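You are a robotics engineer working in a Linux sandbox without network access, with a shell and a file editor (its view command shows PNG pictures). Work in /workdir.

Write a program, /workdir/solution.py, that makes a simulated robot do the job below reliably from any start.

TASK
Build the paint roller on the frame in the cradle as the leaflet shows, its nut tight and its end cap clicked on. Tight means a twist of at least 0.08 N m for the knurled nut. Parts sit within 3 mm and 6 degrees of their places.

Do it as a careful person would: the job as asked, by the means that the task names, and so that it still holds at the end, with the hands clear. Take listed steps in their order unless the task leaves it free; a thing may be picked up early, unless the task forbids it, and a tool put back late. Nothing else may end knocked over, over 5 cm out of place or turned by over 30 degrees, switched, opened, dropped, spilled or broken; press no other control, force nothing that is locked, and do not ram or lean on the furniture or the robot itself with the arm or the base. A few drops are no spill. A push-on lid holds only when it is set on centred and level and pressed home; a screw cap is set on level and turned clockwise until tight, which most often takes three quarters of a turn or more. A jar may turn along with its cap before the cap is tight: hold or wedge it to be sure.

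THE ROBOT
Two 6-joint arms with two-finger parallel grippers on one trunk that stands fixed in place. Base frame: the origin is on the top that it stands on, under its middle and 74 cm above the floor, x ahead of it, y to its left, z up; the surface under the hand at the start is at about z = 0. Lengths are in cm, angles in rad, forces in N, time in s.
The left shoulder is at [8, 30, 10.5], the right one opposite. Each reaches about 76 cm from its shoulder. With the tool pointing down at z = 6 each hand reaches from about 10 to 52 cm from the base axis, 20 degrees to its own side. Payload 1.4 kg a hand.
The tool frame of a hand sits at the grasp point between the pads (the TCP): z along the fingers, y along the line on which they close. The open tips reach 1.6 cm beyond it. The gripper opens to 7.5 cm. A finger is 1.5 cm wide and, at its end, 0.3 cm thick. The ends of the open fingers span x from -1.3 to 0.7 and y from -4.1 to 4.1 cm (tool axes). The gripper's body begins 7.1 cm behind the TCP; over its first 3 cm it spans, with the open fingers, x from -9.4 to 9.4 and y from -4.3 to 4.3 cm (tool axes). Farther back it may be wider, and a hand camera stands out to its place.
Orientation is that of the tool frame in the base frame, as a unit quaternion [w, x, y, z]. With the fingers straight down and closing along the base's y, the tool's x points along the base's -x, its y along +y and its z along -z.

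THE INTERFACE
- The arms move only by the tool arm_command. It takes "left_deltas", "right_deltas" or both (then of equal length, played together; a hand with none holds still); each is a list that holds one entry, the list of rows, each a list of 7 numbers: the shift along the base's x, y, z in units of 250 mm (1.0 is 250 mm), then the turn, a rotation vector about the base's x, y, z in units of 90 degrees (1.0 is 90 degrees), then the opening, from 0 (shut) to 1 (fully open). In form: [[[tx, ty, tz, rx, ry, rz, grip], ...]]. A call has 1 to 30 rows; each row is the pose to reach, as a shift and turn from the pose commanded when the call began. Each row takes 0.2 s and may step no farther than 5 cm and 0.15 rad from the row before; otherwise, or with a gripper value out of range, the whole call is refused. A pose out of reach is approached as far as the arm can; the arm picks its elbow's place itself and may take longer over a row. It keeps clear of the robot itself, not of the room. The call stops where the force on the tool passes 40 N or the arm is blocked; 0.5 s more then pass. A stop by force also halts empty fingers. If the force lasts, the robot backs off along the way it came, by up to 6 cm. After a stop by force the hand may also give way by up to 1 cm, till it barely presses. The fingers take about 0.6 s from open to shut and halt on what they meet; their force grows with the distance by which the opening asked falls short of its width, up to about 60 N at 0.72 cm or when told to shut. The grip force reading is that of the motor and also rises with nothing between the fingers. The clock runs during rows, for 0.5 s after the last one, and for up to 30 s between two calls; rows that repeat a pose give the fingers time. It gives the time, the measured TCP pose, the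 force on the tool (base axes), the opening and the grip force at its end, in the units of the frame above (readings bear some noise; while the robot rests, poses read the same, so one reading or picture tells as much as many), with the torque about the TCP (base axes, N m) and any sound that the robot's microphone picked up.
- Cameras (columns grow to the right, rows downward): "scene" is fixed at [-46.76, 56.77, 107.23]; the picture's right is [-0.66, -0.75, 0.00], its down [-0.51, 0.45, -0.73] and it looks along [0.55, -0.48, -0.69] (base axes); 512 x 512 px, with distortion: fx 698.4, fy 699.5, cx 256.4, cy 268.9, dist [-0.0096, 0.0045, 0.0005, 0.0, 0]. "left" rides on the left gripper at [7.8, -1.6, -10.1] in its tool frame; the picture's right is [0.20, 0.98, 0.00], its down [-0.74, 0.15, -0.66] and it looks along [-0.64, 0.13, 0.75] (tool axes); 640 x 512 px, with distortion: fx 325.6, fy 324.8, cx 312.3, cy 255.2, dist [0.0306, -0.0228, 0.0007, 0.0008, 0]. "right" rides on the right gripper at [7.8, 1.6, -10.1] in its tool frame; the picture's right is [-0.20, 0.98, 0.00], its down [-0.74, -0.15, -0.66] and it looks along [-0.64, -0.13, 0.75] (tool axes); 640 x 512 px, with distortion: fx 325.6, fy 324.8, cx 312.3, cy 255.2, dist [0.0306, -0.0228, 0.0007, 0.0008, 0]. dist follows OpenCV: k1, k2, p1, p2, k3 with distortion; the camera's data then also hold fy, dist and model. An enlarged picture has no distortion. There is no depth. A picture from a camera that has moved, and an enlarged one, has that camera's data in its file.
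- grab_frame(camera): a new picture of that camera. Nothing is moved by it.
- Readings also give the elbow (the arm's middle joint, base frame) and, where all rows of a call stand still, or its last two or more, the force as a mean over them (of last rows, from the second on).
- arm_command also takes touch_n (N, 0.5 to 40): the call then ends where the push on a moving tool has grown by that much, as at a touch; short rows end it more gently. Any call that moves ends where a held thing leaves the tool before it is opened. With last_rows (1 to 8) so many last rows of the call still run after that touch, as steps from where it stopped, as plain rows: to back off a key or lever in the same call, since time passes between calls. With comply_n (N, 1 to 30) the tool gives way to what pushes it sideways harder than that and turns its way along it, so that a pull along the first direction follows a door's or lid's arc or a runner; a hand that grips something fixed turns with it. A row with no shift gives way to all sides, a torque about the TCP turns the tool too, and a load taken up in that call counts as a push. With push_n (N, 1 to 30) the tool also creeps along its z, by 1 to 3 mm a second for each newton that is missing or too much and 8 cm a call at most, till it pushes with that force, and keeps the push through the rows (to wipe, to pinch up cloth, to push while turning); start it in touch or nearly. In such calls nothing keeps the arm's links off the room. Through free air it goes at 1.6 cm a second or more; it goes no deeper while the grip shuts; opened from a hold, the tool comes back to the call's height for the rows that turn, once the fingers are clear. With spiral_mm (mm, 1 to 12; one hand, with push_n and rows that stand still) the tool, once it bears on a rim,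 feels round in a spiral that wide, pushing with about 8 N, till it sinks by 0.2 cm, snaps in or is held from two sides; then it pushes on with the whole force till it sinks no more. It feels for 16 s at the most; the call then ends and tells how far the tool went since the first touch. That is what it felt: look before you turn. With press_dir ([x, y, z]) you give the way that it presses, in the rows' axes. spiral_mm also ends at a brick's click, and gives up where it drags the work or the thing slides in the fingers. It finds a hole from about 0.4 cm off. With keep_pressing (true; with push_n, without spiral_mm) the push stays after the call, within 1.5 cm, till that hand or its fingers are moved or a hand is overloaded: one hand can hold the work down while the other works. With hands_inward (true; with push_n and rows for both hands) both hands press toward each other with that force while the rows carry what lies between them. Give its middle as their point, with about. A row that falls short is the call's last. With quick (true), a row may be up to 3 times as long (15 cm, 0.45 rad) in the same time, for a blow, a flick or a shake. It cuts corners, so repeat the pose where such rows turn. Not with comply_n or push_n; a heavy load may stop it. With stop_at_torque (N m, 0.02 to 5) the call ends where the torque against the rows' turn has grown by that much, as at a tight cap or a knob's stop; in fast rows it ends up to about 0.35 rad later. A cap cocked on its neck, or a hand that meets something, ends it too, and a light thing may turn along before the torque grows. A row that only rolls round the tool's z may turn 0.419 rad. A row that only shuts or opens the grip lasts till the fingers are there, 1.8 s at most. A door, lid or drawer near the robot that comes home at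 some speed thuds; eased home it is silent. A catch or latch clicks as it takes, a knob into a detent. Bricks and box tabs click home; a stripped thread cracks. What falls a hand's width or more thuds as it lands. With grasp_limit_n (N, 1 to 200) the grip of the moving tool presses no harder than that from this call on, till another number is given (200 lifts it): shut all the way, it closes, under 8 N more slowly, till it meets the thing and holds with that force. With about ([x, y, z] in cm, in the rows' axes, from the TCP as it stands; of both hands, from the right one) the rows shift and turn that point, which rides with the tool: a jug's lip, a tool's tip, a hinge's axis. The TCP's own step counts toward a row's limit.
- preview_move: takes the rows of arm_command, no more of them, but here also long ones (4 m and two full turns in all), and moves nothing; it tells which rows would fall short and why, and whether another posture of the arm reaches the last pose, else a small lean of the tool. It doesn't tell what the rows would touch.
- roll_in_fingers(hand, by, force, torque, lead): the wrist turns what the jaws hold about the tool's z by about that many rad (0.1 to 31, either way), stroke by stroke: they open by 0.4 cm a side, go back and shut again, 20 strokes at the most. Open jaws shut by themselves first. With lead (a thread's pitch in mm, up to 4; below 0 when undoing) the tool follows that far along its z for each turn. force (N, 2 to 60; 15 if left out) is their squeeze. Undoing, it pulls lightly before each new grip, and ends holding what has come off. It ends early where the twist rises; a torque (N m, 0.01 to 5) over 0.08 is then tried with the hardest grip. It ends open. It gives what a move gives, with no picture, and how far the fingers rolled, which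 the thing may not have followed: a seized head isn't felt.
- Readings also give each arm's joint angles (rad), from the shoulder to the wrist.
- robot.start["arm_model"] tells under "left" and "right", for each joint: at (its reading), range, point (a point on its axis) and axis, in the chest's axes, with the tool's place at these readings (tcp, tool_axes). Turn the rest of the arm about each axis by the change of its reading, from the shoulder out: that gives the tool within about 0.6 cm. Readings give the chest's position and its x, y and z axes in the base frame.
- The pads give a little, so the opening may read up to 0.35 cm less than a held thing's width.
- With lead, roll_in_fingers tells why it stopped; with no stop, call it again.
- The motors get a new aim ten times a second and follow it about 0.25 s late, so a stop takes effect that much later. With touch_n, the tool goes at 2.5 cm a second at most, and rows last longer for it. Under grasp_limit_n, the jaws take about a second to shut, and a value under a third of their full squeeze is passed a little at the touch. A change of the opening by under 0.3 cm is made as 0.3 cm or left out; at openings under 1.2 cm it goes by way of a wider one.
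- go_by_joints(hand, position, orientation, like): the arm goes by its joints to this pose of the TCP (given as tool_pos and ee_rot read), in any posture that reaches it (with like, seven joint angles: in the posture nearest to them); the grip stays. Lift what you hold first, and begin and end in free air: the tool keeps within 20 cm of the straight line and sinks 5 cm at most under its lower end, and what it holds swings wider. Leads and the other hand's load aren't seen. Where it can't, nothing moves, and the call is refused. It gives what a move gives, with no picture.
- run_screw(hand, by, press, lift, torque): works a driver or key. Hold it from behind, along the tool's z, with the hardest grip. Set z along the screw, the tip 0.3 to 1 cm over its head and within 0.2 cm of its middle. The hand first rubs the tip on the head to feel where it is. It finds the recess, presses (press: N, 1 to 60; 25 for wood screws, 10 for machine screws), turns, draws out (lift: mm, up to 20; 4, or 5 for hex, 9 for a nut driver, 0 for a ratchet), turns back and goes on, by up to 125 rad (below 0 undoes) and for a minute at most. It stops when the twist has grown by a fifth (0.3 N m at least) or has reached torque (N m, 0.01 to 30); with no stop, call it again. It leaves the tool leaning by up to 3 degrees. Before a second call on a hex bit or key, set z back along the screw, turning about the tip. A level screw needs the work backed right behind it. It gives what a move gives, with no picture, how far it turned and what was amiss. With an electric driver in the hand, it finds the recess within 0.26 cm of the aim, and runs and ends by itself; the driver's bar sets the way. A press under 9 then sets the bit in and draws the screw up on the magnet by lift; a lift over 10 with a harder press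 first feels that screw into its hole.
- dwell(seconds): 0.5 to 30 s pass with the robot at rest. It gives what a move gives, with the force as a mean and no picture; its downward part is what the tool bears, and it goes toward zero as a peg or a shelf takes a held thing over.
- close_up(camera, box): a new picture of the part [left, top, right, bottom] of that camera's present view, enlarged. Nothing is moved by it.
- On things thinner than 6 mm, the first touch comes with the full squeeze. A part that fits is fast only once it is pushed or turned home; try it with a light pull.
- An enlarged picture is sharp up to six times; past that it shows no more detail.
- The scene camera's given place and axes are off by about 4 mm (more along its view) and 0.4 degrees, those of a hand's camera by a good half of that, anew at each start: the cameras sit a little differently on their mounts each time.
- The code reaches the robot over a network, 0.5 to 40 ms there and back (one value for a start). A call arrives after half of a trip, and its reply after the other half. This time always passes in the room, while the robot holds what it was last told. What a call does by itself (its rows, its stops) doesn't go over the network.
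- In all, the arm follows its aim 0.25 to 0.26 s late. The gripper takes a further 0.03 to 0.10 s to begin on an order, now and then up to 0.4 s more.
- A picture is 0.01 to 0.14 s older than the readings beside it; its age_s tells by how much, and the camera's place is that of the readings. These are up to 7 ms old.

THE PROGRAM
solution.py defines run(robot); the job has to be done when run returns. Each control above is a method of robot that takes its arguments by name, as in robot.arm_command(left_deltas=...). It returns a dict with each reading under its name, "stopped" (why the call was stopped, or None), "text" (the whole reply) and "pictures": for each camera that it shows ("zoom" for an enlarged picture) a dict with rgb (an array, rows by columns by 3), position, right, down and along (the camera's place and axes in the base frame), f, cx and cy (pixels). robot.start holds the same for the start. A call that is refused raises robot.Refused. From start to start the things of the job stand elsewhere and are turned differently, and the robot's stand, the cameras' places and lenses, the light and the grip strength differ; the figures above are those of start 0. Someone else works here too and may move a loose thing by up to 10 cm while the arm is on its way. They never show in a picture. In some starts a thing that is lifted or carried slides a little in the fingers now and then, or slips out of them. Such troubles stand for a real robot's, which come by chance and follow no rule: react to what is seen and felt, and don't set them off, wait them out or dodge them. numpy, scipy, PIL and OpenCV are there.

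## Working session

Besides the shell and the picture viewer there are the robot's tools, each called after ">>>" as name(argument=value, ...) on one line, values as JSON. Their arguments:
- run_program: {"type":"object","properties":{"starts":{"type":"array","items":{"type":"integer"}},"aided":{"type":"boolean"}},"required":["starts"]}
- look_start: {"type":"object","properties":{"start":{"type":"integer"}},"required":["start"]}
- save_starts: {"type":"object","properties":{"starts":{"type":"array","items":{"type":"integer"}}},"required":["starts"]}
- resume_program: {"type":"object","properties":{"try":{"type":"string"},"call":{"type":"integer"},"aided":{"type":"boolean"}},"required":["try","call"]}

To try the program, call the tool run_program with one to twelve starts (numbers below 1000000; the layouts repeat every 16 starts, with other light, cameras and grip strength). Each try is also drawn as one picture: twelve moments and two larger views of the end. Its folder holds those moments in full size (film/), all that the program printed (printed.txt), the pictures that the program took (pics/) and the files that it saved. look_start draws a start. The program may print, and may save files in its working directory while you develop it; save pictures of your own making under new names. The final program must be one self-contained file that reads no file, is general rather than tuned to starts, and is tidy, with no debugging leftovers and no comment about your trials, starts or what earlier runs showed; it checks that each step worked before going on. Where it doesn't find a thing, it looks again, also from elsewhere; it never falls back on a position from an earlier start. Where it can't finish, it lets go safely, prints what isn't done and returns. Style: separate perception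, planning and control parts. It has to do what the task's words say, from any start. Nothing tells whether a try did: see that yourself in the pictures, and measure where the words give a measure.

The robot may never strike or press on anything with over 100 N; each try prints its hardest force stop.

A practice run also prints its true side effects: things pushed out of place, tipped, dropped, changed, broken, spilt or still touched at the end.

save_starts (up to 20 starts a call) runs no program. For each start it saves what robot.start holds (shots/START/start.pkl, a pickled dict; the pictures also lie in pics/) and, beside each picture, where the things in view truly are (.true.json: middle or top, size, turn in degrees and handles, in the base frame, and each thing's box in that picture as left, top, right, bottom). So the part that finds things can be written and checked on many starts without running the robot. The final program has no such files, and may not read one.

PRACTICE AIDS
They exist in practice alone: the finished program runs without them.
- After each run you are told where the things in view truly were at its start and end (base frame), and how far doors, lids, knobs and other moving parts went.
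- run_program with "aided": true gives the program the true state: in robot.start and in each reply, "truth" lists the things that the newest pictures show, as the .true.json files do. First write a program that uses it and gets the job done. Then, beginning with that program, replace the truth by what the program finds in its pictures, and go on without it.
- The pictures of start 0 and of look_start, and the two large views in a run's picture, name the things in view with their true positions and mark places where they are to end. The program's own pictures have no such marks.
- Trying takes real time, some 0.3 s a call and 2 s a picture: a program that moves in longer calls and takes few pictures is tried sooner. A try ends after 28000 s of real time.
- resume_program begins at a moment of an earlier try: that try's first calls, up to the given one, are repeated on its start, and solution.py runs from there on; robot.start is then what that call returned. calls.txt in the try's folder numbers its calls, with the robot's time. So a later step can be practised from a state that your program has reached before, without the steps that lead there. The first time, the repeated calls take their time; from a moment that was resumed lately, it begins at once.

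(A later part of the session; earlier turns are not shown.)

```bash
cd /workdir && cat dev/p4_bench.py dev/p5_observer.py
```

```text
# ======================================================================================
# Perception: finding the cradle, the leaflet and the parts on the table
# ======================================================================================

def table_grid(step, xs=(4, 57), ys=(-37, 37)):
    return np.stack(np.meshgrid(np.arange(*xs, step), np.arange(*ys, step), 0.0), -1).reshape(-1, 3)


def colour_masks(view):
    """Which pixels have which colour, judged against the table's."""
    points = table_grid(1.5, (10, 46), (-28, 28))
    colours, shown = view.sample(view.smooth, points)
    shown &= view.uncovered(points, [], 0.2)
    woody = shown & (colours[:, 0] > 1.25 * colours[:, 2] + 4) & (colours[:, 0] > colours[:, 1])
    table = np.median(colours[woody] if woody.any() else colours, axis=0)
    red, light, blue = np.log((view.smooth + 8) / (table + 8)).transpose(2, 0, 1)
    warm, cool = red - light, blue - light
    grey = cool - 0.1 * light
    return {"table": (np.abs(grey) < 0.1) & (np.abs(warm) < 0.07) & (light > -0.8),
            "black": (light < -0.55) & ((grey > 0.1) | (light < -1.1)) & (warm > -0.35) & (warm < 0.1),
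            "white": (light > -0.55) & (grey > 0.11) & (warm > -0.35),
            "green": (warm < -0.4) & (cool < 0.25),
            "yellow": (cool < -0.22) & (warm < -0.33 * cool) & (warm > -0.25)}


def silhouette_match(view, masks, kind, middles, axis):
    """How well a part's colour fills its outline at each place and ends there, on bare table; 1 at best."""
    eye = unit(view.camera[:3, 3] - middles)
    axis = axis * np.where(eye @ axis < 0, -1, 1)[:, None]
    across = unit(np.cross(axis, eye))
    axes = np.stack([np.cross(across, axis), across, axis], 1)

    def share(mask, *points):
        return np.logical_and(*view.sample(mask, middles[:, None] + np.vstack(points) @ axes)).mean(1)

    around = np.linspace(-1, 1, 7) * QUARTER
    near, far = np.c_[np.cos(around), np.sin(around), 0 * around], np.c_[-np.cos(around), np.sin(around), 0 * around]
    circle, top = np.vstack([near, far[1:-1]]), kind.height / 2 * EZ
    core, beyond = kind.width / 2 - max(0.3, 0.1 * kind.width), kind.radius + 0.35
    colour, end = masks[kind.colour], top + 0.25 * kind.hollow * EZ
    wall = share(colour, (core + kind.radius - kind.width / 2) * near - 0.9 * top + 0.1 * EZ, core * near)
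    if kind.hollow:
        wall = np.maximum(wall, share(colour, (kind.radius - 0.35) * circle + top))
    lid = share(~masks["table"] if kind.hollow else colour, core * circle + 0.92 * top)
    outside = share(~colour, beyond * near - end, beyond * near[[0, -1]], beyond * far + end)
    bare = share(masks["table"], (kind.radius + 1) * near - end)
    return (wall + lid) / 2 - 2 * (1 - outside) - np.maximum(0.5 - bare, 0)


class Part:
    """A loose part: the place on the table under its middle and, if it has fallen over, the heading of its axis."""

    def __init__(self, kind, foot, lying=None):
        self.kind, self.foot, self.lying = kind, foot, lying

    @property
    def placed(self):
        return self.kind.resting(self.foot) if self.lying is None else self.kind.resting(self.foot, self.lying, QUARTER)

    def matches(self, other):
        if self.kind.upright is not other.kind.upright or math.dist(self.foot, other.foot) > 1.5:
            return False
        return abs(self.placed[:3, 2] @ other.placed[:3, 2]) > math.cos(25 * DEG)


class Bench:
    """What is known of the table.

    cradle, spindle and leaflet are poses; stack lists the kind and height of each part on the spindle;
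    clutter holds places on the table that other things take up.
    """

    def __init__(self):
        self.cradle = self.spindle = self.leaflet = self.clutter = None
        self.cradle_support = 0.6
        self.stack, self.loose, self.mistaken = [], [], []

    @property
    def covers(self):
        return [(FRAME, self.cradle), *((kind.shape, self.spindle @ raised(height)) for kind, height in self.stack)]

    def loose_of(self, kind):
        return [part for part in self.loose if part.kind.upright is kind]

    def neighbours(self, part):
        return [other for other in self.loose if 1.6 < math.dist(other.foot, part.foot) < 7 + other.kind.height / 2]

    def correct(self, part, seen):
        """Takes in what a close look at a part has shown there: some part, or None."""
        self.loose.remove(part)
        if seen is None or not seen.matches(part):
            self.mistaken.append(part)
        if seen is not None:
            if seen.kind.upright is not part.kind.upright:
                self.loose = [other for other in self.loose if other.kind.upright is not seen.kind.upright]
            self.loose.append(Part(seen.kind, seen.foot * [1, 1, 0], seen.lying))

    def find_cradle(self, view):
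        """Looks for the green handle all over the table, then for the cradle's edges around it."""
        green = colour_masks(view)["green"]
        places = table_grid(1.0, (15, 60))
        places = places[np.logical_and(*view.sample(green, places + HANDLE[0, 2] * EZ))]
        middle, guesses = HANDLE.mean(0) * [1, 1, 0], []
        beside = np.vstack([(HANDLE - middle) * [1, 3, 1], (HANDLE[[0, 1, -2, -1]] - middle) * [1.8, 1, 1]])
        for heading in np.arange(-180, 180, 6) * DEG if len(places) else []:
            axes = turn(heading * EZ)
            on, off = (view.sample(green, places[:, None] + points @ axes.T)[0].mean(1) for points in (HANDLE - middle, beside))
            guesses.append(((on - off).max(), pose(places[(on - off).argmax()] - axes @ middle, axes)))
        for _, guess in sorted(guesses, key=lambda guess: -guess[0])[:6]:
            spread = np.c_[spread_about(pose(middle), (0.7, 0.7, 0), (0, 0, 3 * DEG)), view.doubt_of(guess)]
            placed, support = fit(view, CRADLE, guess, spread, [(FRAME, guess)], [(HANDLE, green)])
            if support > self.cradle_support:
                self.cradle_support = support
                self.cradle = self.spindle = pose(placed[:3, 3] * [1, 1, 0], turn(math.atan2(placed[1, 0], placed[0, 0]) * EZ))

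    def register(self, view):
        """Corrects a view's camera by the cradle in it; tells whether that worked."""
        ends = carry(self.cradle, np.linspace(0, 23, 12)[:, None] * EX + EZ)
        if (view.sample(view.rgb, ends)[1] & view.uncovered(ends, [], 0)).mean() < 0.3:
            return False
        patches = [(HANDLE, colour_masks(view)["green"])]
        placed, support = fit(view, CRADLE, self.cradle, view.doubt_of(self.cradle), self.covers, patches)
        if support > 0.55:
            view.camera = self.cradle @ inverse(placed) @ view.camera
        return support > 0.55

    def _tally(self, views, cells):
        """For each place on the table, in how many views it is white, bare wood, and shown at all."""
        counts = np.zeros((3, len(cells)))
        for view in views:
            masks, free = colour_masks(view), view.uncovered(cells, [(CRADLE, self.cradle), *self.covers], 0.2)
            white, shown = view.sample(masks["white"], cells)
            counts += free & shown & np.array([white, view.sample(masks["table"], cells)[0], shown])
        return counts

    def find_clutter(self, views):
        """Patches wider than any part in which the table does not show."""
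        cells = table_grid(1.5, (6, 60), (-54, 54))
        _, wood, shown = self._tally(views, cells)
        covered = (wood < 0.25 * shown).reshape(-1, len(np.unique(cells[:, 0]))).astype(np.float32)
        cores = (cv2.blur(covered, (7, 7)) > 0.8).astype(np.uint8)
        self.clutter = cells[cv2.dilate(cores, np.ones((7, 7))).ravel() > 0]

    def find_leaflet(self, views):
        """The line beyond the cradle where the wood gives way to white; x points across it."""
        cells = table_grid(0.5, (30, 75), (-30, 30))
        white, wood, _ = self._tally(views, cells)
        paper = (white - wood) / (white + wood + 1)

        def contrast(line):
            across = carry(inverse(line), cells)[:, 0]
            return paper[np.abs(across - 1.5) < 1.5].sum() - paper[np.abs(across + 1.5) < 1.5].sum()

        self.leaflet = max((self.cradle @ pose(x * EX, turn(heading * EZ)) for x in np.arange(24, 45, 0.5)
                            for heading in np.arange(-20, 21, 2) * DEG), key=contrast)

    def find_parts(self, views, kinds, least_merit):
        """Brings the loose parts up to date and returns the kinds that are missing.

        kinds has one entry for each part that there should be.  One clear view gives a merit of 1.
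        """
        masks = [colour_masks(view) for view in views]
        found = [entry for kind in dict.fromkeys(kinds) for entry in self._with_memory(kind, self._sightings(views, masks, kind))]
        missing, self.loose = list(kinds), []
        for merit, part in sorted(((merit - self._against(views, masks, part), part) for merit, part in found), key=lambda entry: -entry[0]):
            gaps = [math.dist(part.foot, other.foot) - other.kind.radius for other in self.loose]
            if merit > least_merit and part.kind.upright in missing and min(gaps, default=math.inf) > part.kind.radius - 0.5:
                missing.remove(part.kind.upright)
                self.loose.append(part)
        return missing

    def _sightings(self, views, masks, kind):
        """The parts of this kind that the views seem to show, with their merits."""
        feet = table_grid(0.3)
        feet = feet[carry(inverse(self.leaflet), feet)[:, 0] < -kind.radius]
        sightings = []
        lying = (np.arange(0, 180, 10) * DEG, 0.8) if kind.tall else (np.arange(0, 180, 20) * DEG, 0.6)
        for postures, weight in (([None], 1.0), lying)[:1 + kind.reversible]:
            merits = weight * sum(self._merits(view, mask, kind, postures, feet) for view, mask in zip(views, masks))
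            while merits.max() > 0.25:
                posture, cell = np.unravel_index(merits.argmax(), merits.shape)
                close = np.linalg.norm(feet - feet[cell], axis=1) < 1.5
                foot = np.average(feet[close], 0, merits[posture, close] ** 2)
                sightings.append((merits.max(), Part(kind, foot, postures[posture])))
                merits[:, close] = 0
        return sightings

    def _merits(self, view, masks, kind, postures, feet):
        """How much one view speaks for a part in each of these postures at each of these places."""
        poses = [Part(kind, np.zeros(3), posture).placed for posture in postures]
        middles = feet + carry(poses[0], kind.height / 2 * EZ)
        rim = unit((view.camera[:3, 3] - feet) * [1, 1, 0]) * (kind.width / 2 - 0.3)
        probes = [middles + rim, middles + rim + (kind.height / 2 - 0.2) * EZ] if postures[0] is None else [middles]
        cells = np.flatnonzero(np.logical_and(*view.sample(masks[kind.colour], np.array(probes))).any(0))
        matches = np.array([silhouette_match(view, masks, kind, middles[cells], placed[:3, 2]) for placed in poses])
        cells, matches = cells[matches.max(0) > 0.4], matches[:, matches.max(0) > 0.4]
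        merits = np.zeros((len(poses), len(feet)))
        merits[:, cells] = np.maximum(matches - 0.4, 0) / 0.6 * view.uncovered(middles[cells], [(CRADLE, self.cradle), *self.covers], 0.1)
        return merits

    def _with_memory(self, kind, sightings):
        """A part that is known already counts for almost as much as one clear view."""
        for known in self.loose_of(kind):
            merit, seen = next((entry for entry in sightings if entry[1].matches(known)), (0.0, known))
            sightings = [entry for entry in sightings if entry[1] is not seen]
            sightings.append((merit + 0.9, Part(known.kind, (known.foot + merit * seen.foot) / (1 + merit), seen.lying)))
        return sightings

    def _against(self, views, masks, part):
        """What speaks against a part: views of bare table in its place, and close looks that found nothing there."""
        kind = part.kind
        heights = [kind.height] if part.lying is None else np.array([0.15, 0.5, 0.85]) * kind.height
        face = carry(part.placed, np.vstack([ring(share * kind.width / 2, z, 10) for share in (0.4, 0.8) for z in heights]))
        shifts = np.vstack([np.zeros(3), ring(0.4, 0, 6), ring(0.9, 0, 10)])[:, None]
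        bare = np.array([np.logical_and(*view.sample(mask["table"], face + shifts @ view.camera[:3, :3].T)).mean(1).min()
                         for view, mask in zip(views, masks)])
        return np.clip(4 * (bare - 0.3), 0, 2).sum() + 0.5 * sum(map(part.matches, self.mistaken))


# ======================================================================================
# Perception: measuring with the hands' cameras
# ======================================================================================

class Load:
    """A part in the fingers, held by its sides or by its ends, and its pose in the tool frame.

    origin: the part as it was on the table, and the tool's pose there.
    """

    def __init__(self, kind, placed, by_ends=False, origin=None):
        self.kind, self.placed, self.by_ends, self.origin = kind, placed, by_ends, origin
        self.width = kind.height if by_ends else kind.width


class Observer:
    """Takes the pictures, and by them keeps the bench, the arms' errors and their loads up to date."""

    FOUND = 0.39

    def __init__(self, link, bench):
        self.link, self.bench = link, bench
        self.scene_lens = View(link.reading["pictures"]["scene"])

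    def scene(self):
        lens = self.scene_lens
        view = self.link.picture("scene", lens.box_around(carry(inverse(lens.camera), (28, 0, 3)), 72))
        if self.bench.cradle is not None:
            self.bench.register(view)
        return view

    def calibrate(self, arm):
        """Finds how the camera sits on the hand, from the fingers in its picture."""
        view = self.link.picture(arm.side)
        view.camera = np.eye(4)
        placed, support = fit(view, hand_shape(arm.opening), inverse(arm.mount), spread_about(arm.mount, 0.25, 0.15 * DEG))
        if support > self.FOUND:
            arm.mount = inverse(placed)

    def picture(self, arm, centre=None, width=None):
        """A picture of the hand's camera: all of it, or so many cm around a point, enlarged."""
        box = None if centre is None else arm.lens.box_around(carry(inverse(arm.tool @ arm.mount), centre), width)
        view = self.link.picture(arm.side, box)
        view.camera = arm.tool @ arm.mount
        view.covers = [(hand_shape(arm.opening), inverse(arm.mount))]
        return view

    def anchor(self, arm, angles, view):
        """Learns from the cradle in a hand's picture where that hand truly was."""
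        view.camera = arm.tool_at(angles) @ arm.mount
        view.doubt = carry_twists(inverse(arm.mount), arm.errors.spread(angles))
        if self.bench.register(view):
            arm.errors.learn(angles, inverse(arm.chain.forward(angles)[0]) @ view.camera @ inverse(arm.mount))
        return view

    def sight(self, arm):
        view = self.picture(arm)
        view.covers += [(arm.load.kind.shape, inverse(arm.mount) @ arm.load.placed)] if arm.load else []
        return self.anchor(arm, arm.angles, view)

    def _close_up(self, arm, kind, placed):
        return self.picture(arm, carry(placed, kind.height / 2 * EZ), 1.25 * max(kind.height, 2 * kind.radius) + 2)

    def _fit_part(self, view, kind, expected, spreads, covers=()):
        """A part's pose, or None, and its support.  Each later spread is wider and has to fit clearly better."""
        fits = [fit(view, kind.shape, expected, spread, covers) for spread in spreads]
        placed, support = fits[np.argmax([support - 0.06 * rank for rank, (_, support) in enumerate(fits)])]
        return placed if support > self.FOUND else None, support

    def _on_table(self, view, part, doubts):
        """The part as it exactly stands or lies, or None, and its support."""
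        site, swing = inverse(part.placed) @ pose(part.foot), 0 if part.lying is None else 20 * DEG
        spreads = [spread_about(site, (shift, shift, min(shift, 0.3)), (0.3 * DEG, 0.3 * DEG, swing * shift)) for shift in doubts]
        covers = [(CRADLE, self.bench.cradle), *self.bench.covers, *((other.kind.shape, other.placed) for other in self.bench.neighbours(part))]
        placed, support = self._fit_part(view, part.kind, part.placed, spreads, covers)
        if placed is None:
            return None, support
        return Part(part.kind, (placed @ site)[:3, 3], None if part.lying is None else math.atan2(placed[1, 2], placed[0, 2])), support

    def identify(self, arm, part):
        """What a close look shows in a part's place: that part, one that looks like it, or None."""
        view = self._close_up(arm, part.kind, part.placed)
        best, most = self._on_table(view, part, (0.3, 0.75))
        kinds = next((group for group in LOOK_ALIKES if part.kind in group), [part.kind])
        others = [Part(kind, part.foot) for kind in kinds if kind is not part.kind or part.lying is not None]
        if part.kind.reversible and most < 0.65:
            others += [Part(part.kind, part.foot, heading) for heading in np.arange(0, 180, 30) * DEG]
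        most += 0.08
        for other in others:
            seen, support = self._on_table(view, other, (0.6,))
            if support > most:
                best, most = seen, support
        return best

    def locate(self, arm, part):
        """The part as it is seen from close by; None if it has gone."""
        return self._on_table(self._close_up(arm, part.kind, part.placed), part, (0.12, 0.3))[0]

    def offered(self, arm, kind, expected, doubt):
        """The pose of a part that the other hand holds out; None if it is not there."""
        spreads = [spread_about(raised(kind.height / 2), doubt, (5 * DEG * doubt, 5 * DEG * doubt, 0))]
        return self._fit_part(self._close_up(arm, kind, expected), kind, expected, spreads)[0]

    def check_load(self, arm):
        """Measures how the part lies in the fingers; tells whether it is there."""
        load = arm.load
        pinch = pose(min(load.kind.height / 2 + load.kind.fingertips / 2, load.kind.fingertips + 1.5) * EZ, load.placed[:3, :3].T)
        spreads = [spread_about(pinch, (shift, 0.04, shift), (0.5 * DEG, angle, 0)) for shift, angle in ((0.12, 1.5 * DEG), (0.45, 7 * DEG))]
        expected = arm.tool @ load.placed
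        placed = self._fit_part(self._close_up(arm, load.kind, expected), load.kind, expected, spreads)[0]
        if placed is not None:
            load.placed = inverse(arm.tool) @ placed
        return placed is not None

    def check_spindle(self, arm, kind, placed):
        """Measures how the spindle leans, since the frame has play in the cradle; a part may hide some of it."""
        bench = self.bench
        view = self.picture(arm, carry(bench.spindle, (SPINDLE_TIP - 1.1) * EZ), 6)
        spread = spread_about(raised(6), (0.1, 0.03, 0.02), (0.8 * DEG, 0.3 * DEG, 0))
        spindle, support = fit(view, SPINDLE, bench.cradle, spread, [*bench.covers, (kind.shape, placed)])
        if support > self.FOUND:
            bench.spindle = spindle

    def height_on_spindle(self, arm, kind, expected):
        """How high a part sits on the spindle, if that is near the expected height; else None."""
        if expected + kind.height < SPINDLE_TIP - 0.5:
            self.check_spindle(arm, kind, self.bench.spindle @ raised(expected))
        spindle, spreads = self.bench.spindle, [spread_about(np.eye(4), (0.06, 0.06, 0.3), (DEG, DEG, 0))]
        view = self._close_up(arm, kind, spindle @ raised(expected))
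        placed = self._fit_part(view, kind, spindle @ raised(expected), spreads, [*self.bench.covers, (SPINDLE, spindle)])[0]
        return None if placed is None else placed[2, 3]
```

```bash
cd /workdir && cat dev/p6_planning.py
```

```text
# ======================================================================================
# Planning: grasps and ways that keep clear of everything
# ======================================================================================

ORDER = [COLLAR, FLANGED_HUB, CAGE, PLAIN_HUB, COLLAR, NUT, SLEEVE, CAP]
FINGER_ROOM = 1.9

# Poses of the left hand as position, tilt and roll in degrees; the right hand mirrors them.
PARK = ((23, 39, 21), 26, 0)
LOOKOUTS = [((22, 26, 21), 26, 40), ((16, 14, 21), 26, 0), ((22, 7, 22), 22, -20), ((34, 12, 20), 19, 35), ((24, 36, 21), 24, 100)]
FURTHER_LOOKOUTS = [((36, 22, 20), 19, 100), ((36, 22, 20), 19, 0), ((26, 14, 21), 22, -90)]


def tool_axes(heading, tilt):
    """The fingers point down, leaning by the tilt toward the heading."""
    return turn(heading * EZ) @ turn(-tilt * EY) @ np.diag([-1.0, 1.0, -1.0])


def fingertip_pose(point, heading, tilt):
    """The tool's pose that has the fingers' lowest corners on either side of a point."""
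    axes = tool_axes(heading, tilt)
    return pose(point - axes @ [0.68 if tilt >= 0 else -0.52, 0, 1.57], axes)


def hold(kind, tilt):
    """The pose in the tool frame that a part is to have between the pads."""
    behind = math.copysign(0.45 if kind.height < 2 else 0.2, tilt)
    return inverse(fingertip_pose(np.array([-behind, 0, kind.fingertips]), 0, tilt))


def cylinder_points(radius, bottom, top, step=0.8):
    count = max(6, round(2 * math.pi * radius / step))
    sides = [ring(radius, z, count) for z in np.linspace(bottom, top, math.ceil((top - bottom) / step) + 1)]
    return np.vstack(sides + [ring(radius / 2, z, count // 2) for z in (bottom, top)])


TRUNK_POINTS = np.vstack([cylinder_points(*size, 1.2) for size in ((5.4, 0, 5.5), (3.8, 5.5, 11), (2.4, 11, 35))])
LEAFLET_POINTS = np.array([[0.5 * z, y, z] for y in np.arange(-33, 33, 1.5) for z in np.arange(0, 27, 1.5)])
CRADLE_POINTS = np.vstack([*(np.linspace(a, b, 2 + int(math.dist(a, b) / 0.7)) for a, b in CRADLE.lines),
                           cylinder_points(0.3, 3, SPINDLE_TIP),
                           carry(pose((7.5, 0, 9.5), turn_onto(EZ, EX)), cylinder_points(1.3, 0, 15.5))])


class Grasp:
    """A way to take a part from the table.

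    The part starts nearer to one finger by off_centre.  A grasp that is not final does not suit the
    spindle and only serves to stand the part up or to bring it to a better place.
    """

    def __init__(self, arm, part, heading, tilt, off_centre=0.0, final=False, by_ends=False):
        kind = part.kind
        self.arm, self.part, self.heading, self.tilt, self.final, self.by_ends = arm, part, heading, tilt, final, by_ends
        self.opening = (kind.height if by_ends else kind.width) + FINGER_ROOM
        if part.lying is None:
            self.from_foot = inverse(pose(off_centre * EY) @ hold(kind, tilt))
            self.away, self.hover = EZ, kind.height - kind.fingertips + 2
        else:
            behind = 0.45 if by_ends else 1.4 * kind.tall * math.sin(tilt)
            self.from_foot = fingertip_pose(np.array([-behind, 0, max(kind.radius - 1.1, 0.2)]), 0, tilt)
            self.away, self.hover = -self.from_foot[:3, 2], max(kind.height, 2 * kind.radius) + 1.5

    def _heading_at(self, part):
        if part.lying is None:
            return self.heading
        return self.heading + math.remainder(part.lying - self.by_ends * QUARTER - self.heading, math.pi)

    def tool(self, part, distance=0.0):
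        """The tool's pose at the part, or so far back on its way there."""
        return pose(part.foot, turn(self._heading_at(part) * EZ)) @ pose(distance * self.away) @ self.from_foot

    def clearance(self, part, space):
        return min(space.clearance(self.tool(part, distance)) for distance in (0, 1.5, 3.5, 6, 9))

    def load(self, part, tool):
        """What the hand holds once it has closed at this pose."""
        heading, pitch = self._heading_at(part) + self.by_ends * QUARTER, 0 if part.lying is None else QUARTER
        placed = inverse(tool) @ part.kind.resting(part.foot, heading, pitch)
        placed = pose(rotation=turn_onto(placed[:3, 2 if self.by_ends else 1], EY)) @ placed
        placed[1, 3] = -self.by_ends * part.kind.height / 2
        return Load(part.kind, placed, self.by_ends, (Part(part.kind, part.foot * [1, 1, 0], part.lying), tool))

    def likeness(self, other):
        """1 for much the same grasp, 0.5 for another one of the same part."""
        same_slant = self.arm is other.arm and math.hypot(self.heading - other.heading, 2 * self.tilt - 2 * other.tilt) < 15 * DEG
        return (math.dist(self.part.foot, other.part.foot) < 1.5) * (1 + same_slant) / 2


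class Space:
    """The room that one hand, with what it holds, has among the points around it and over the table."""

    CRUISING_HEIGHTS = (0, 14, 18, 22, 26, 30)

    def __init__(self, arm, points, opening):
        self.arm, self.points = arm, points
        self.solids = hand_shape(opening).solids + wrist_solids(arm.mount)
        self.corners = np.vstack([solid.corners for solid in self.solids])
        self.back = self.corners[self.corners[:, 2] < -2]
        if arm.load:
            self.solids.append(Hull(carry(arm.load.placed, arm.load.kind.hull.corners)))
            self.corners = np.vstack([self.corners, self.solids[-1].corners])

    def clearance(self, tool):
        """The least gap, up to 4 cm; that between the table and the fingers' ends or their load does not count."""
        near, least = carry(inverse(tool), self.points), min(4.0, carry(tool, self.back)[:, 2].min())
        for solid in self.solids:
            inside = ((near > solid.corners.min(0) - least) & (near < solid.corners.max(0) + least)).all(1)
            if inside.any():
                least = min(least, solid.clearance(near[inside]).min())
        return least

    def lowest(self, tool):
        return carry(tool, self.corners)[:, 2].min()

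    def gaps(self, path):
        return np.array([min(self.clearance(tool), self.lowest(tool)) for tool in map(self.arm.tool_at, path)])

    def routes(self, goal):
        """Free paths of joint angles from where the arm is, up, across and down to the goal; the best first."""
        ends = [self.arm.angles, goal]
        least = min(0.4, *self.gaps(ends) - 0.2)
        for slope in (0, 0.7):
            columns, found = [self._column(angles, slope) for angles in ends], []
            for height in self.CRUISING_HEIGHTS:
                up, down = ([angles for z, angles in column if z <= height] for column in columns)
                path = self._leg(up) + self._leg(np.linspace(up[-1], down[-1], 7)) + self._leg(down[::-1]) or [goal]
                gaps = self.gaps(path)
                if gaps.min() > least:
                    found.append(((np.maximum(2.5 - gaps, 0) ** 2).sum() + 0.03 * len(path), path))
            yield from (path for _, path in sorted(found, key=lambda entry: entry[0]))

    def _column(self, angles, slope):
        """Heights and joint angles above a posture, which counts as height 0, sloping away from the shoulder."""
        tool, column = self.arm.tool_at(angles), [(0, angles)]
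        upward = turn(self.arm.chain.bearing(tool[:3, 3]) * EZ) @ [slope, 0, 1]
        for z in range(2 * math.ceil(tool[2, 3] / 2 + 0.25), self.CRUISING_HEIGHTS[-1] + 1, 2):
            column.append((z, self.arm.angles_toward(pose((z - tool[2, 3]) * upward) @ tool, column[-1][1], 3 * DEG)))
        return column

    def _leg(self, stops):
        """Even steps through joint angles, slower at both ends."""
        tools = [self.arm.chain.forward(angles)[0] for angles in stops]
        moves = np.reshape([untwist(inverse(a) @ b) for a, b in zip(tools, tools[1:])], (-1, 2, 3))
        marks = np.r_[0, np.cumsum((np.linalg.norm(moves, axis=2) / [2.5, 0.085]).max(1))]
        if marks[-1] < 0.02:
            return []
        return list(np.transpose([np.interp(marks[-1] * eased(marks[-1]), marks, joint) for joint in np.transpose(stops)]))


class Planner:
    """Chooses poses and paths from what is known of the bench."""

    def __init__(self, bench, arms):
        self.bench, self.arms = bench, arms

    def space(self, arm, opening, without=None):
        """The room for a hand, leaving out a part that it is to take and the clutter that only seems to be around that."""
        bench, points = self.bench, [TRUNK_POINTS]
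        if bench.leaflet is not None:
            clutter = bench.clutter if without is None else bench.clutter[np.linalg.norm(bench.clutter - without.foot, axis=1) > 7]
            points += [carry(bench.cradle, CRADLE_POINTS), carry(bench.leaflet, LEAFLET_POINTS), clutter + 2 * EZ, clutter + 5 * EZ]
            points += [carry(bench.spindle, cylinder_points(kind.radius, z, z + kind.height)) for kind, z in bench.stack]
            points += [carry(part.placed, cylinder_points(part.kind.radius, 0, part.kind.height)) for part in bench.loose if part is not without]
        return Space(arm, np.vstack(points), opening)

    def lookout(self, arm, position, tilt, roll):
        position = np.multiply(position, [1, arm.sign, 1])
        return pose(position, tool_axes(arm.chain.bearing(position), tilt * DEG) @ turn(arm.sign * roll * DEG * EZ))

    def spindle_lookout(self, arm, aside):
        heading = arm.chain.bearing(self.bench.spindle[:3, 3]) + aside
        return pose(carry(self.bench.spindle, 20 * EZ) - turn(heading * EZ) @ (4 * EX), tool_axes(heading, 22 * DEG))

    def on_spindle(self, arm, placed, height, turned=0.0, offset=(0, 0)):
        """The tool's pose that has a part, with this pose in the tool frame, on the spindle's line."""
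        foot = carry(self.bench.spindle, height * EZ)
        axes = turn_onto(EZ, self.bench.spindle[:3, 2]) @ turn((arm.chain.bearing(foot) + turned) * EZ)
        return pose(foot + axes @ [*offset, 0], axes) @ inverse(placed)

    def reaches(self, arm, tool, margin=4 * DEG):
        return arm.chain.margin(arm.angles_for(tool)) > margin

    def least_tilt(self, arm, kind):
        """The wrist can't point straight down above the spindle, so the part is held at a slant."""
        tilts = np.arange(kind.least_tilt, 35, 2) * DEG
        return next((tilt for tilt in tilts if self.reaches(arm, self.on_spindle(arm, hold(kind, tilt), SPINDLE_TIP + 2))), tilts[-1])

    def grasps(self, wanted, tried):
        """The ways to take a part or else to clear a neighbour away, the best first.

        The costly checks are made only when a grasp's turn comes.
        """
        queue, space = [], functools.cache(self.space)
        for arm, part in itertools.product(self.arms, [wanted, *self.bench.neighbours(wanted)]):
            across = max(0, -arm.sign * part.foot[1])
            ways = self._upright_grasps if part.lying is None else self._lying_grasps
            for cost, grasp in ways(arm, part) if across < 11 else []:
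                cost += 0.04 * across + sum(map(grasp.likeness, tried)) + (part is not wanted) * (3.5 - 0.05 * part.kind.height)
                queue.append((cost, len(queue), False, grasp))
        heapq.heapify(queue)
        while queue:
            cost, number, checked, grasp = heapq.heappop(queue)
            if checked:
                yield grasp
                continue
            arm, part = grasp.arm, grasp.part
            clearance = grasp.clearance(part, space(arm, grasp.opening, part))
            if clearance > 0.25 and self.reaches(arm, grasp.tool(part)) and self.reaches(arm, grasp.tool(part, grasp.hover), -10 * DEG):
                heapq.heappush(queue, (cost + max(0, 1.2 - clearance) + 0.4 * max(0, 2.5 - clearance), number, True, grasp))

    def _upright_grasps(self, arm, part):
        least, bearing = self.least_tilt(arm, part.kind), arm.chain.bearing(part.foot)
        for extra, aside, off_centre in itertools.product(np.array([0, 5, 10, 15, 27, -10, -20, -30]) * DEG, np.arange(-105, 106, 7.5) * DEG,
                                                          (0,) if part.kind.tall else (0, -0.45, 0.45)):
            final = 0 <= extra < 20 * DEG
            cost = 0.35 * abs(aside) + 0.8 * abs(off_centre) + (4 * extra if final else 1.3 + abs(extra) / 2)
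            yield cost, Grasp(arm, part, bearing + aside, least + extra, off_centre, final)

    def _lying_grasps(self, arm, part):
        """A steep slant lets the hand stand the part up; else it is first laid down in a better way."""
        bearing = arm.chain.bearing(part.foot)
        for end, tilt in itertools.product((0, math.pi), np.array([46, -35, 30, 15, 0, -15]) * DEG):
            aside = math.remainder(part.lying + end - bearing, 2 * math.pi)
            yield 0.35 * abs(aside) + 2 * (abs(tilt) < 33 * DEG), Grasp(arm, part, bearing + aside, tilt)
            if part.kind.height + FINGER_ROOM < FULL_OPENING and tilt >= 0:
                aside = math.remainder(aside + QUARTER, 2 * math.pi)
                yield 0.35 * abs(aside) + 1.8 + tilt / 2, Grasp(arm, part, bearing + aside, tilt, by_ends=True)

    def free_spots(self, arm):
        """Where the held part may go, in easy reach and far from all else, and the tool's pose there.

        It stands if it can; failing that, a flat part leans so that it settles on its face; failing that, it lies.
        """
        kind, space = arm.load.kind, self.space(arm, arm.opening + FINGER_ROOM)
        places = []
        for spot in table_grid(2.0, (26, 41), (8, 25)) * [1, arm.sign, 1]:
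            room = min(np.linalg.norm(space.points[:, :2] - spot[:2], axis=1).min(), 10)
            merit = room - 0.3 * max(0, 28 - math.dist(spot[:2], arm.chain.foot))
            places += [(merit - 2 * abs(aside), spot, arm.chain.bearing(spot) + aside) for aside in np.arange(-90, 91, 45) * DEG]
        places.sort(key=lambda place: -place[0])
        leans = (90,) if arm.load.by_ends else (0, 90) if kind.tall else (0, 20, -20, 40, -40, 90)
        for lean, end, (_, spot, heading) in itertools.product(leans, (0, 180)[:1 + kind.reversible], places):
            tool = kind.resting(spot, heading, (lean + end) * DEG) @ inverse(arm.load.placed)
            tool = raised(-space.lowest(tool)) @ tool
            if tool[2, 2] < -0.45 and space.clearance(tool) > 0.8 and all(self.reaches(arm, raised(z) @ tool) for z in (0, 2)):
                yield Part(kind, spot, heading if lean == 90 else None), tool

    def handover(self, giver, taker):
        """The pose in the air at which one hand best holds out a part and the other takes it, crosswise, by its other end."""
        kind = giver.load.kind.upright
        held = giver.load.placed @ pose(kind.height * EZ, turn(math.pi * EY))
        best, spaces = (5 * DEG, None), {arm: self.space(arm, FULL_OPENING) for arm in self.arms}
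        for x, y, heading, tilt, roll, cross in itertools.product((26, 32), (-5, 0, 5), (70, 90), (90, 105), range(-90, 91, 30), (-90, 90)):
            tool = pose((x, y, 30), tool_axes(-giver.sign * heading * DEG, tilt * DEG) @ turn(roll * DEG * EZ))
            placed = tool @ held @ pose(rotation=turn(cross * DEG * EZ))
            poses = [(giver, tool), *((taker, placed @ raised(back) @ inverse(hold(kind, 16 * DEG))) for back in (0, 7))]
            margin = min(arm.chain.margin(arm.angles_for(target)) for arm, target in poses)
            if margin > best[0] and all(spaces[arm].clearance(target) > 2 for arm, target in poses):
                best = margin, (tool, placed)
        return best[1]

    def seat(self, kind):
        """The height at which a part's underside belongs."""
        return kind.seat or SHOULDER + sum(lower.height for lower, _ in self.bench.stack)

    def release_height(self, arm, rest):
        """How far down the hand can take a part before the palm nears the spindle's tip."""
        palm, tip = hand_shape(FULL_OPENING).solids[-1], carry(self.bench.spindle, SPINDLE_TIP * EZ)
        height = SPINDLE_TIP - 0.6
        while height > rest and palm.clearance(carry(inverse(self.on_spindle(arm, arm.load.placed, height)), tip)) > 1.0:
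            height -= 0.1
        return max(height, rest)

    def sweep(self, arm, placed, height):
        """How far the hand can swing around the spindle, clockwise and back."""
        angles = np.arange(68, 19, -6) * DEG
        return [side * next((angle for angle in angles if self.reaches(arm, self.on_spindle(arm, placed, height, side * angle))), angles[-1])
                for side in (-1, 1)]

    def swing(self, arm, placed, height, start, end):
        """The joint angles along an arc around the spindle."""
        path = [arm.angles]
        for share in eased(abs(end - start) / 0.095):
            path.append(arm.angles_toward(self.on_spindle(arm, placed, height, start + share * (end - start)), path[-1]))
        return path[1:]
```

```bash
cd /workdir && cat dev/p7_control.py
```

```text
# ======================================================================================
# Control: the arms
# ======================================================================================

class Link:
    """The robot's calls, its latest readings and the sounds that it has heard."""

    def __init__(self, robot):
        self.robot, self.reading, self.sounds = robot, dict(robot.start), []

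    def call(self, name, **arguments):
        reply = getattr(self.robot, name)(**arguments)
        if name != "preview_move":
            self.reading.update(reply)
        if reply.get("heard"):
            self.sounds.append(str(reply["heard"]))
        return reply

    def heard(self, word):
        return any(word in sound for sound in self.sounds)

    def picture(self, camera, box=None):
        if box is None:
            return View(self.call("grab_frame", camera=camera)["pictures"][camera])
        return View(self.call("close_up", camera=camera, box=[int(edge) for edge in box])["pictures"]["zoom"])


class Arm:
    """One arm.  Its poses are the true ones, as far as they are known."""

    STICKING = np.array([0.1, 0.2, 0.25, 0.45, 0.4, 0.4]) * DEG
    RUN_UP = np.array([0.8, 0.7, 0.0, 0.0, 1.2, 1.2]) * DEG

    def __init__(self, link, side):
        self.link, self.side, self.sign = link, side, 1 if side == "left" else -1
        start = link.reading
        self.chain = Chain(start["arm_model"][side], pose(start["chest position"], np.transpose(start["chest axes"])))
        self.errors = PoseErrors(self.chain)
        self.lens = View(start["pictures"][side])
        self.mount = inverse(self.read) @ self.lens.camera
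        self.grip, self.load = 1.0, None
        self.wound = np.zeros(6)

    def _reading(self, name):
        return np.array(self.link.reading[f"{self.side}_{name}"], float)

    @property
    def read(self):
        return pose(self._reading("tool_pos"), Rotation.from_quat(np.roll(self._reading("ee_rot"), -1)).as_matrix())

    @property
    def angles(self):
        coarse = self._reading("joint angles")[self.chain.real]
        fine = self.chain.solve(self.read, coarse)
        return coarse if fine is None else fine

    @property
    def tool(self):
        return self.tool_at(self.angles)

    @property
    def opening(self):
        return float(self._reading("width"))

    @property
    def push(self):
        """How hard the hand presses down."""
        return self._reading("ft_force")[2]

    @property
    def torque(self):
        """How hard the hand twists clockwise."""
        return self._reading("moment")[2]

    def grips(self, width):
        return -0.45 < self.opening - width < 0.2

    @property
    def laden(self):
        return self.load is not None and self.grips(self.load.width)

    def tool_at(self, angles):
        return self.chain.forward(angles)[0] @ self.errors.error(angles)

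    def angles_for(self, target, near=None):
        """The joint readings that put the tool at the target; None if it is too far."""
        angles = self.chain.solve(target, near)
        for _ in range(3):
            if angles is not None:
                angles = self.chain.solve(target @ inverse(self.errors.error(angles)), angles)
        return angles

    def angles_toward(self, target, near=None, margin=0.01):
        """The same within the joints' limits: at these the tool keeps its place and leans."""
        angles = self.angles_for(target, near)
        if self.chain.margin(angles) >= margin:
            return angles
        angles = next(guess for guess in (near, angles, self.angles) if guess is not None)
        for _ in range(2):
            angles = self.chain.nearest(target @ inverse(self.errors.error(angles)), angles, margin)
        return angles

    def miss(self, target):
        """How far the tool is from a pose; turns count as what they do 8 cm away."""
        miss = untwist(inverse(target) @ self.tool)
        return max(np.linalg.norm(miss[:3]), 8 * np.linalg.norm(miss[3:]))

    def allowed(self, path):
        """Whether the robot's guard against meeting itself lets the arm go through these joint angles."""
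        rows = [self._row(self.read, self.chain.forward(angles)[0]) for angles in path[::-(1 + len(path) // 16)][::-1]]
        return "fall short" not in self.link.call("preview_move", **{f"{self.side}_deltas": [rows]})["text"]

    def follow(self, path, **options):
        """Moves through joint angles, leading each joint by what it would stick; returns why it stopped, if so."""
        while path:
            path = self._in_short_steps(path)
            origin, before, wound, rows = self.chain.forward(self.angles)[0], self.angles, self.wound, []
            for angles in path[:30]:
                moving = np.abs(angles - before) > 0.04 * DEG
                wound = np.where(moving, np.sign(angles - before) * self.STICKING, wound)
                before = np.where(moving, angles, before)
                rows.append(self._row(origin, self.chain.forward(angles + wound - self.wound)[0]))
            stopped = self.link.call("arm_command", **{f"{self.side}_deltas": [rows]}, **options)["stopped"]
            self.wound, path = np.zeros(6) if stopped else wound, path[30:]
            if stopped or np.abs(self.angles - before).max() > 12 * DEG:
                return stopped or "it fell short"
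        return None

    def _in_short_steps(self, path):
        steps = [self.angles]
        for angles in path:
            step = untwist(inverse(self.chain.forward(steps[-1])[0]) @ self.chain.forward(angles)[0])
            count = math.ceil(max(np.linalg.norm(step[:3]) / 3.8, np.linalg.norm(step[3:]) / 0.125, 1))
            steps += list(np.linspace(steps[-1], angles, count + 1)[1:])
        return steps[1:]

    def _row(self, origin, aim):
        rotation = turn_vector(aim[:3, :3] @ origin[:3, :3].T)
        return [*map(float, (aim[:3, 3] - origin[:3, 3]) / 25), *map(float, rotation / (90 * DEG)), self.grip]

    def move(self, target, step=1.5, **options):
        """Goes straight to a target, or as near as the joints allow."""
        start, path = self.tool, [self.angles]
        shift, rotation = target[:3, 3] - start[:3, 3], turn_vector(target[:3, :3] @ start[:3, :3].T)
        for share in eased(max(np.linalg.norm(shift) / step, np.linalg.norm(rotation) / 0.06)):
            path.append(self.angles_toward(pose(start[:3, 3] + share * shift, turn(share * rotation) @ start[:3, :3]), path[-1]))
        return self.follow(path[1:], **options)

    def rise_to(self, height):
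        if height > self.tool[2, 3] + 0.7:
            self.move(raised(height - self.tool[2, 3]) @ self.tool)

    def back_off(self):
        self.move(self.tool @ raised(-9))

    def settle(self, target, tolerance):
        for _ in range(2):
            if self.miss(target) > tolerance:
                self.move(target)

    def lower_to(self, target, beyond=0.0):
        """Comes down on a target with a run-up that every joint makes the same way each time.

        That leaves their friction and play as before, so a miss seen at one try is gone at the next.
        """
        start = self.angles
        heights = np.r_[1.5, 1.1, 0.75, np.linspace(0.5, -beyond, 3 + round(beyond / 0.22))]
        path = [self.angles_toward(raised(height) @ target, start) for height in heights]
        way = np.sign(path[-1] - path[0]) * [0, 1, 1, 1, 0, 0] + [1, 0, 0, 0, 1, 1]
        for row, share in enumerate((1.0, 0.6, 0.25)):
            path[row] = path[row] - share * way * self.RUN_UP
        rise = [start + share * (path[0] - start) for share in eased(max(2, np.abs(path[0] - start).max() / 0.04))]
        return self.follow(rise + path + path[-1:])

    def press(self, target, limit, done):
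        """Presses down harder and harder without drifting off the target's vertical, then lets up."""
        lead = np.zeros(6)
        for _ in range(25):
            angles = self.angles
            step = self.angles_toward(pose([*target[:2, 3], self.tool[2, 3] - 0.25], target[:3, :3]), angles) - angles
            if self.follow([angles + step] * 2):
                return
            lead += step
            if done() or self.push > limit or self.tool[2, 3] < target[2, 3] - 1.2:
                break
        self.follow([self.angles - share * lead for share in eased(4)])

    def set_opening(self, opening, **options):
        self.grip = float(np.clip(opening / FULL_OPENING, 0, 1))
        self.link.call("arm_command", **{f"{self.side}_deltas": [[[0.0] * 6 + [self.grip]] * 3]}, **options)

    def close_on(self, width, squeeze):
        self.set_opening(0, grasp_limit_n=squeeze)
        return self.grips(width)

    def release(self, width):
        self.set_opening(width + FINGER_ROOM)
        self.load = None
```

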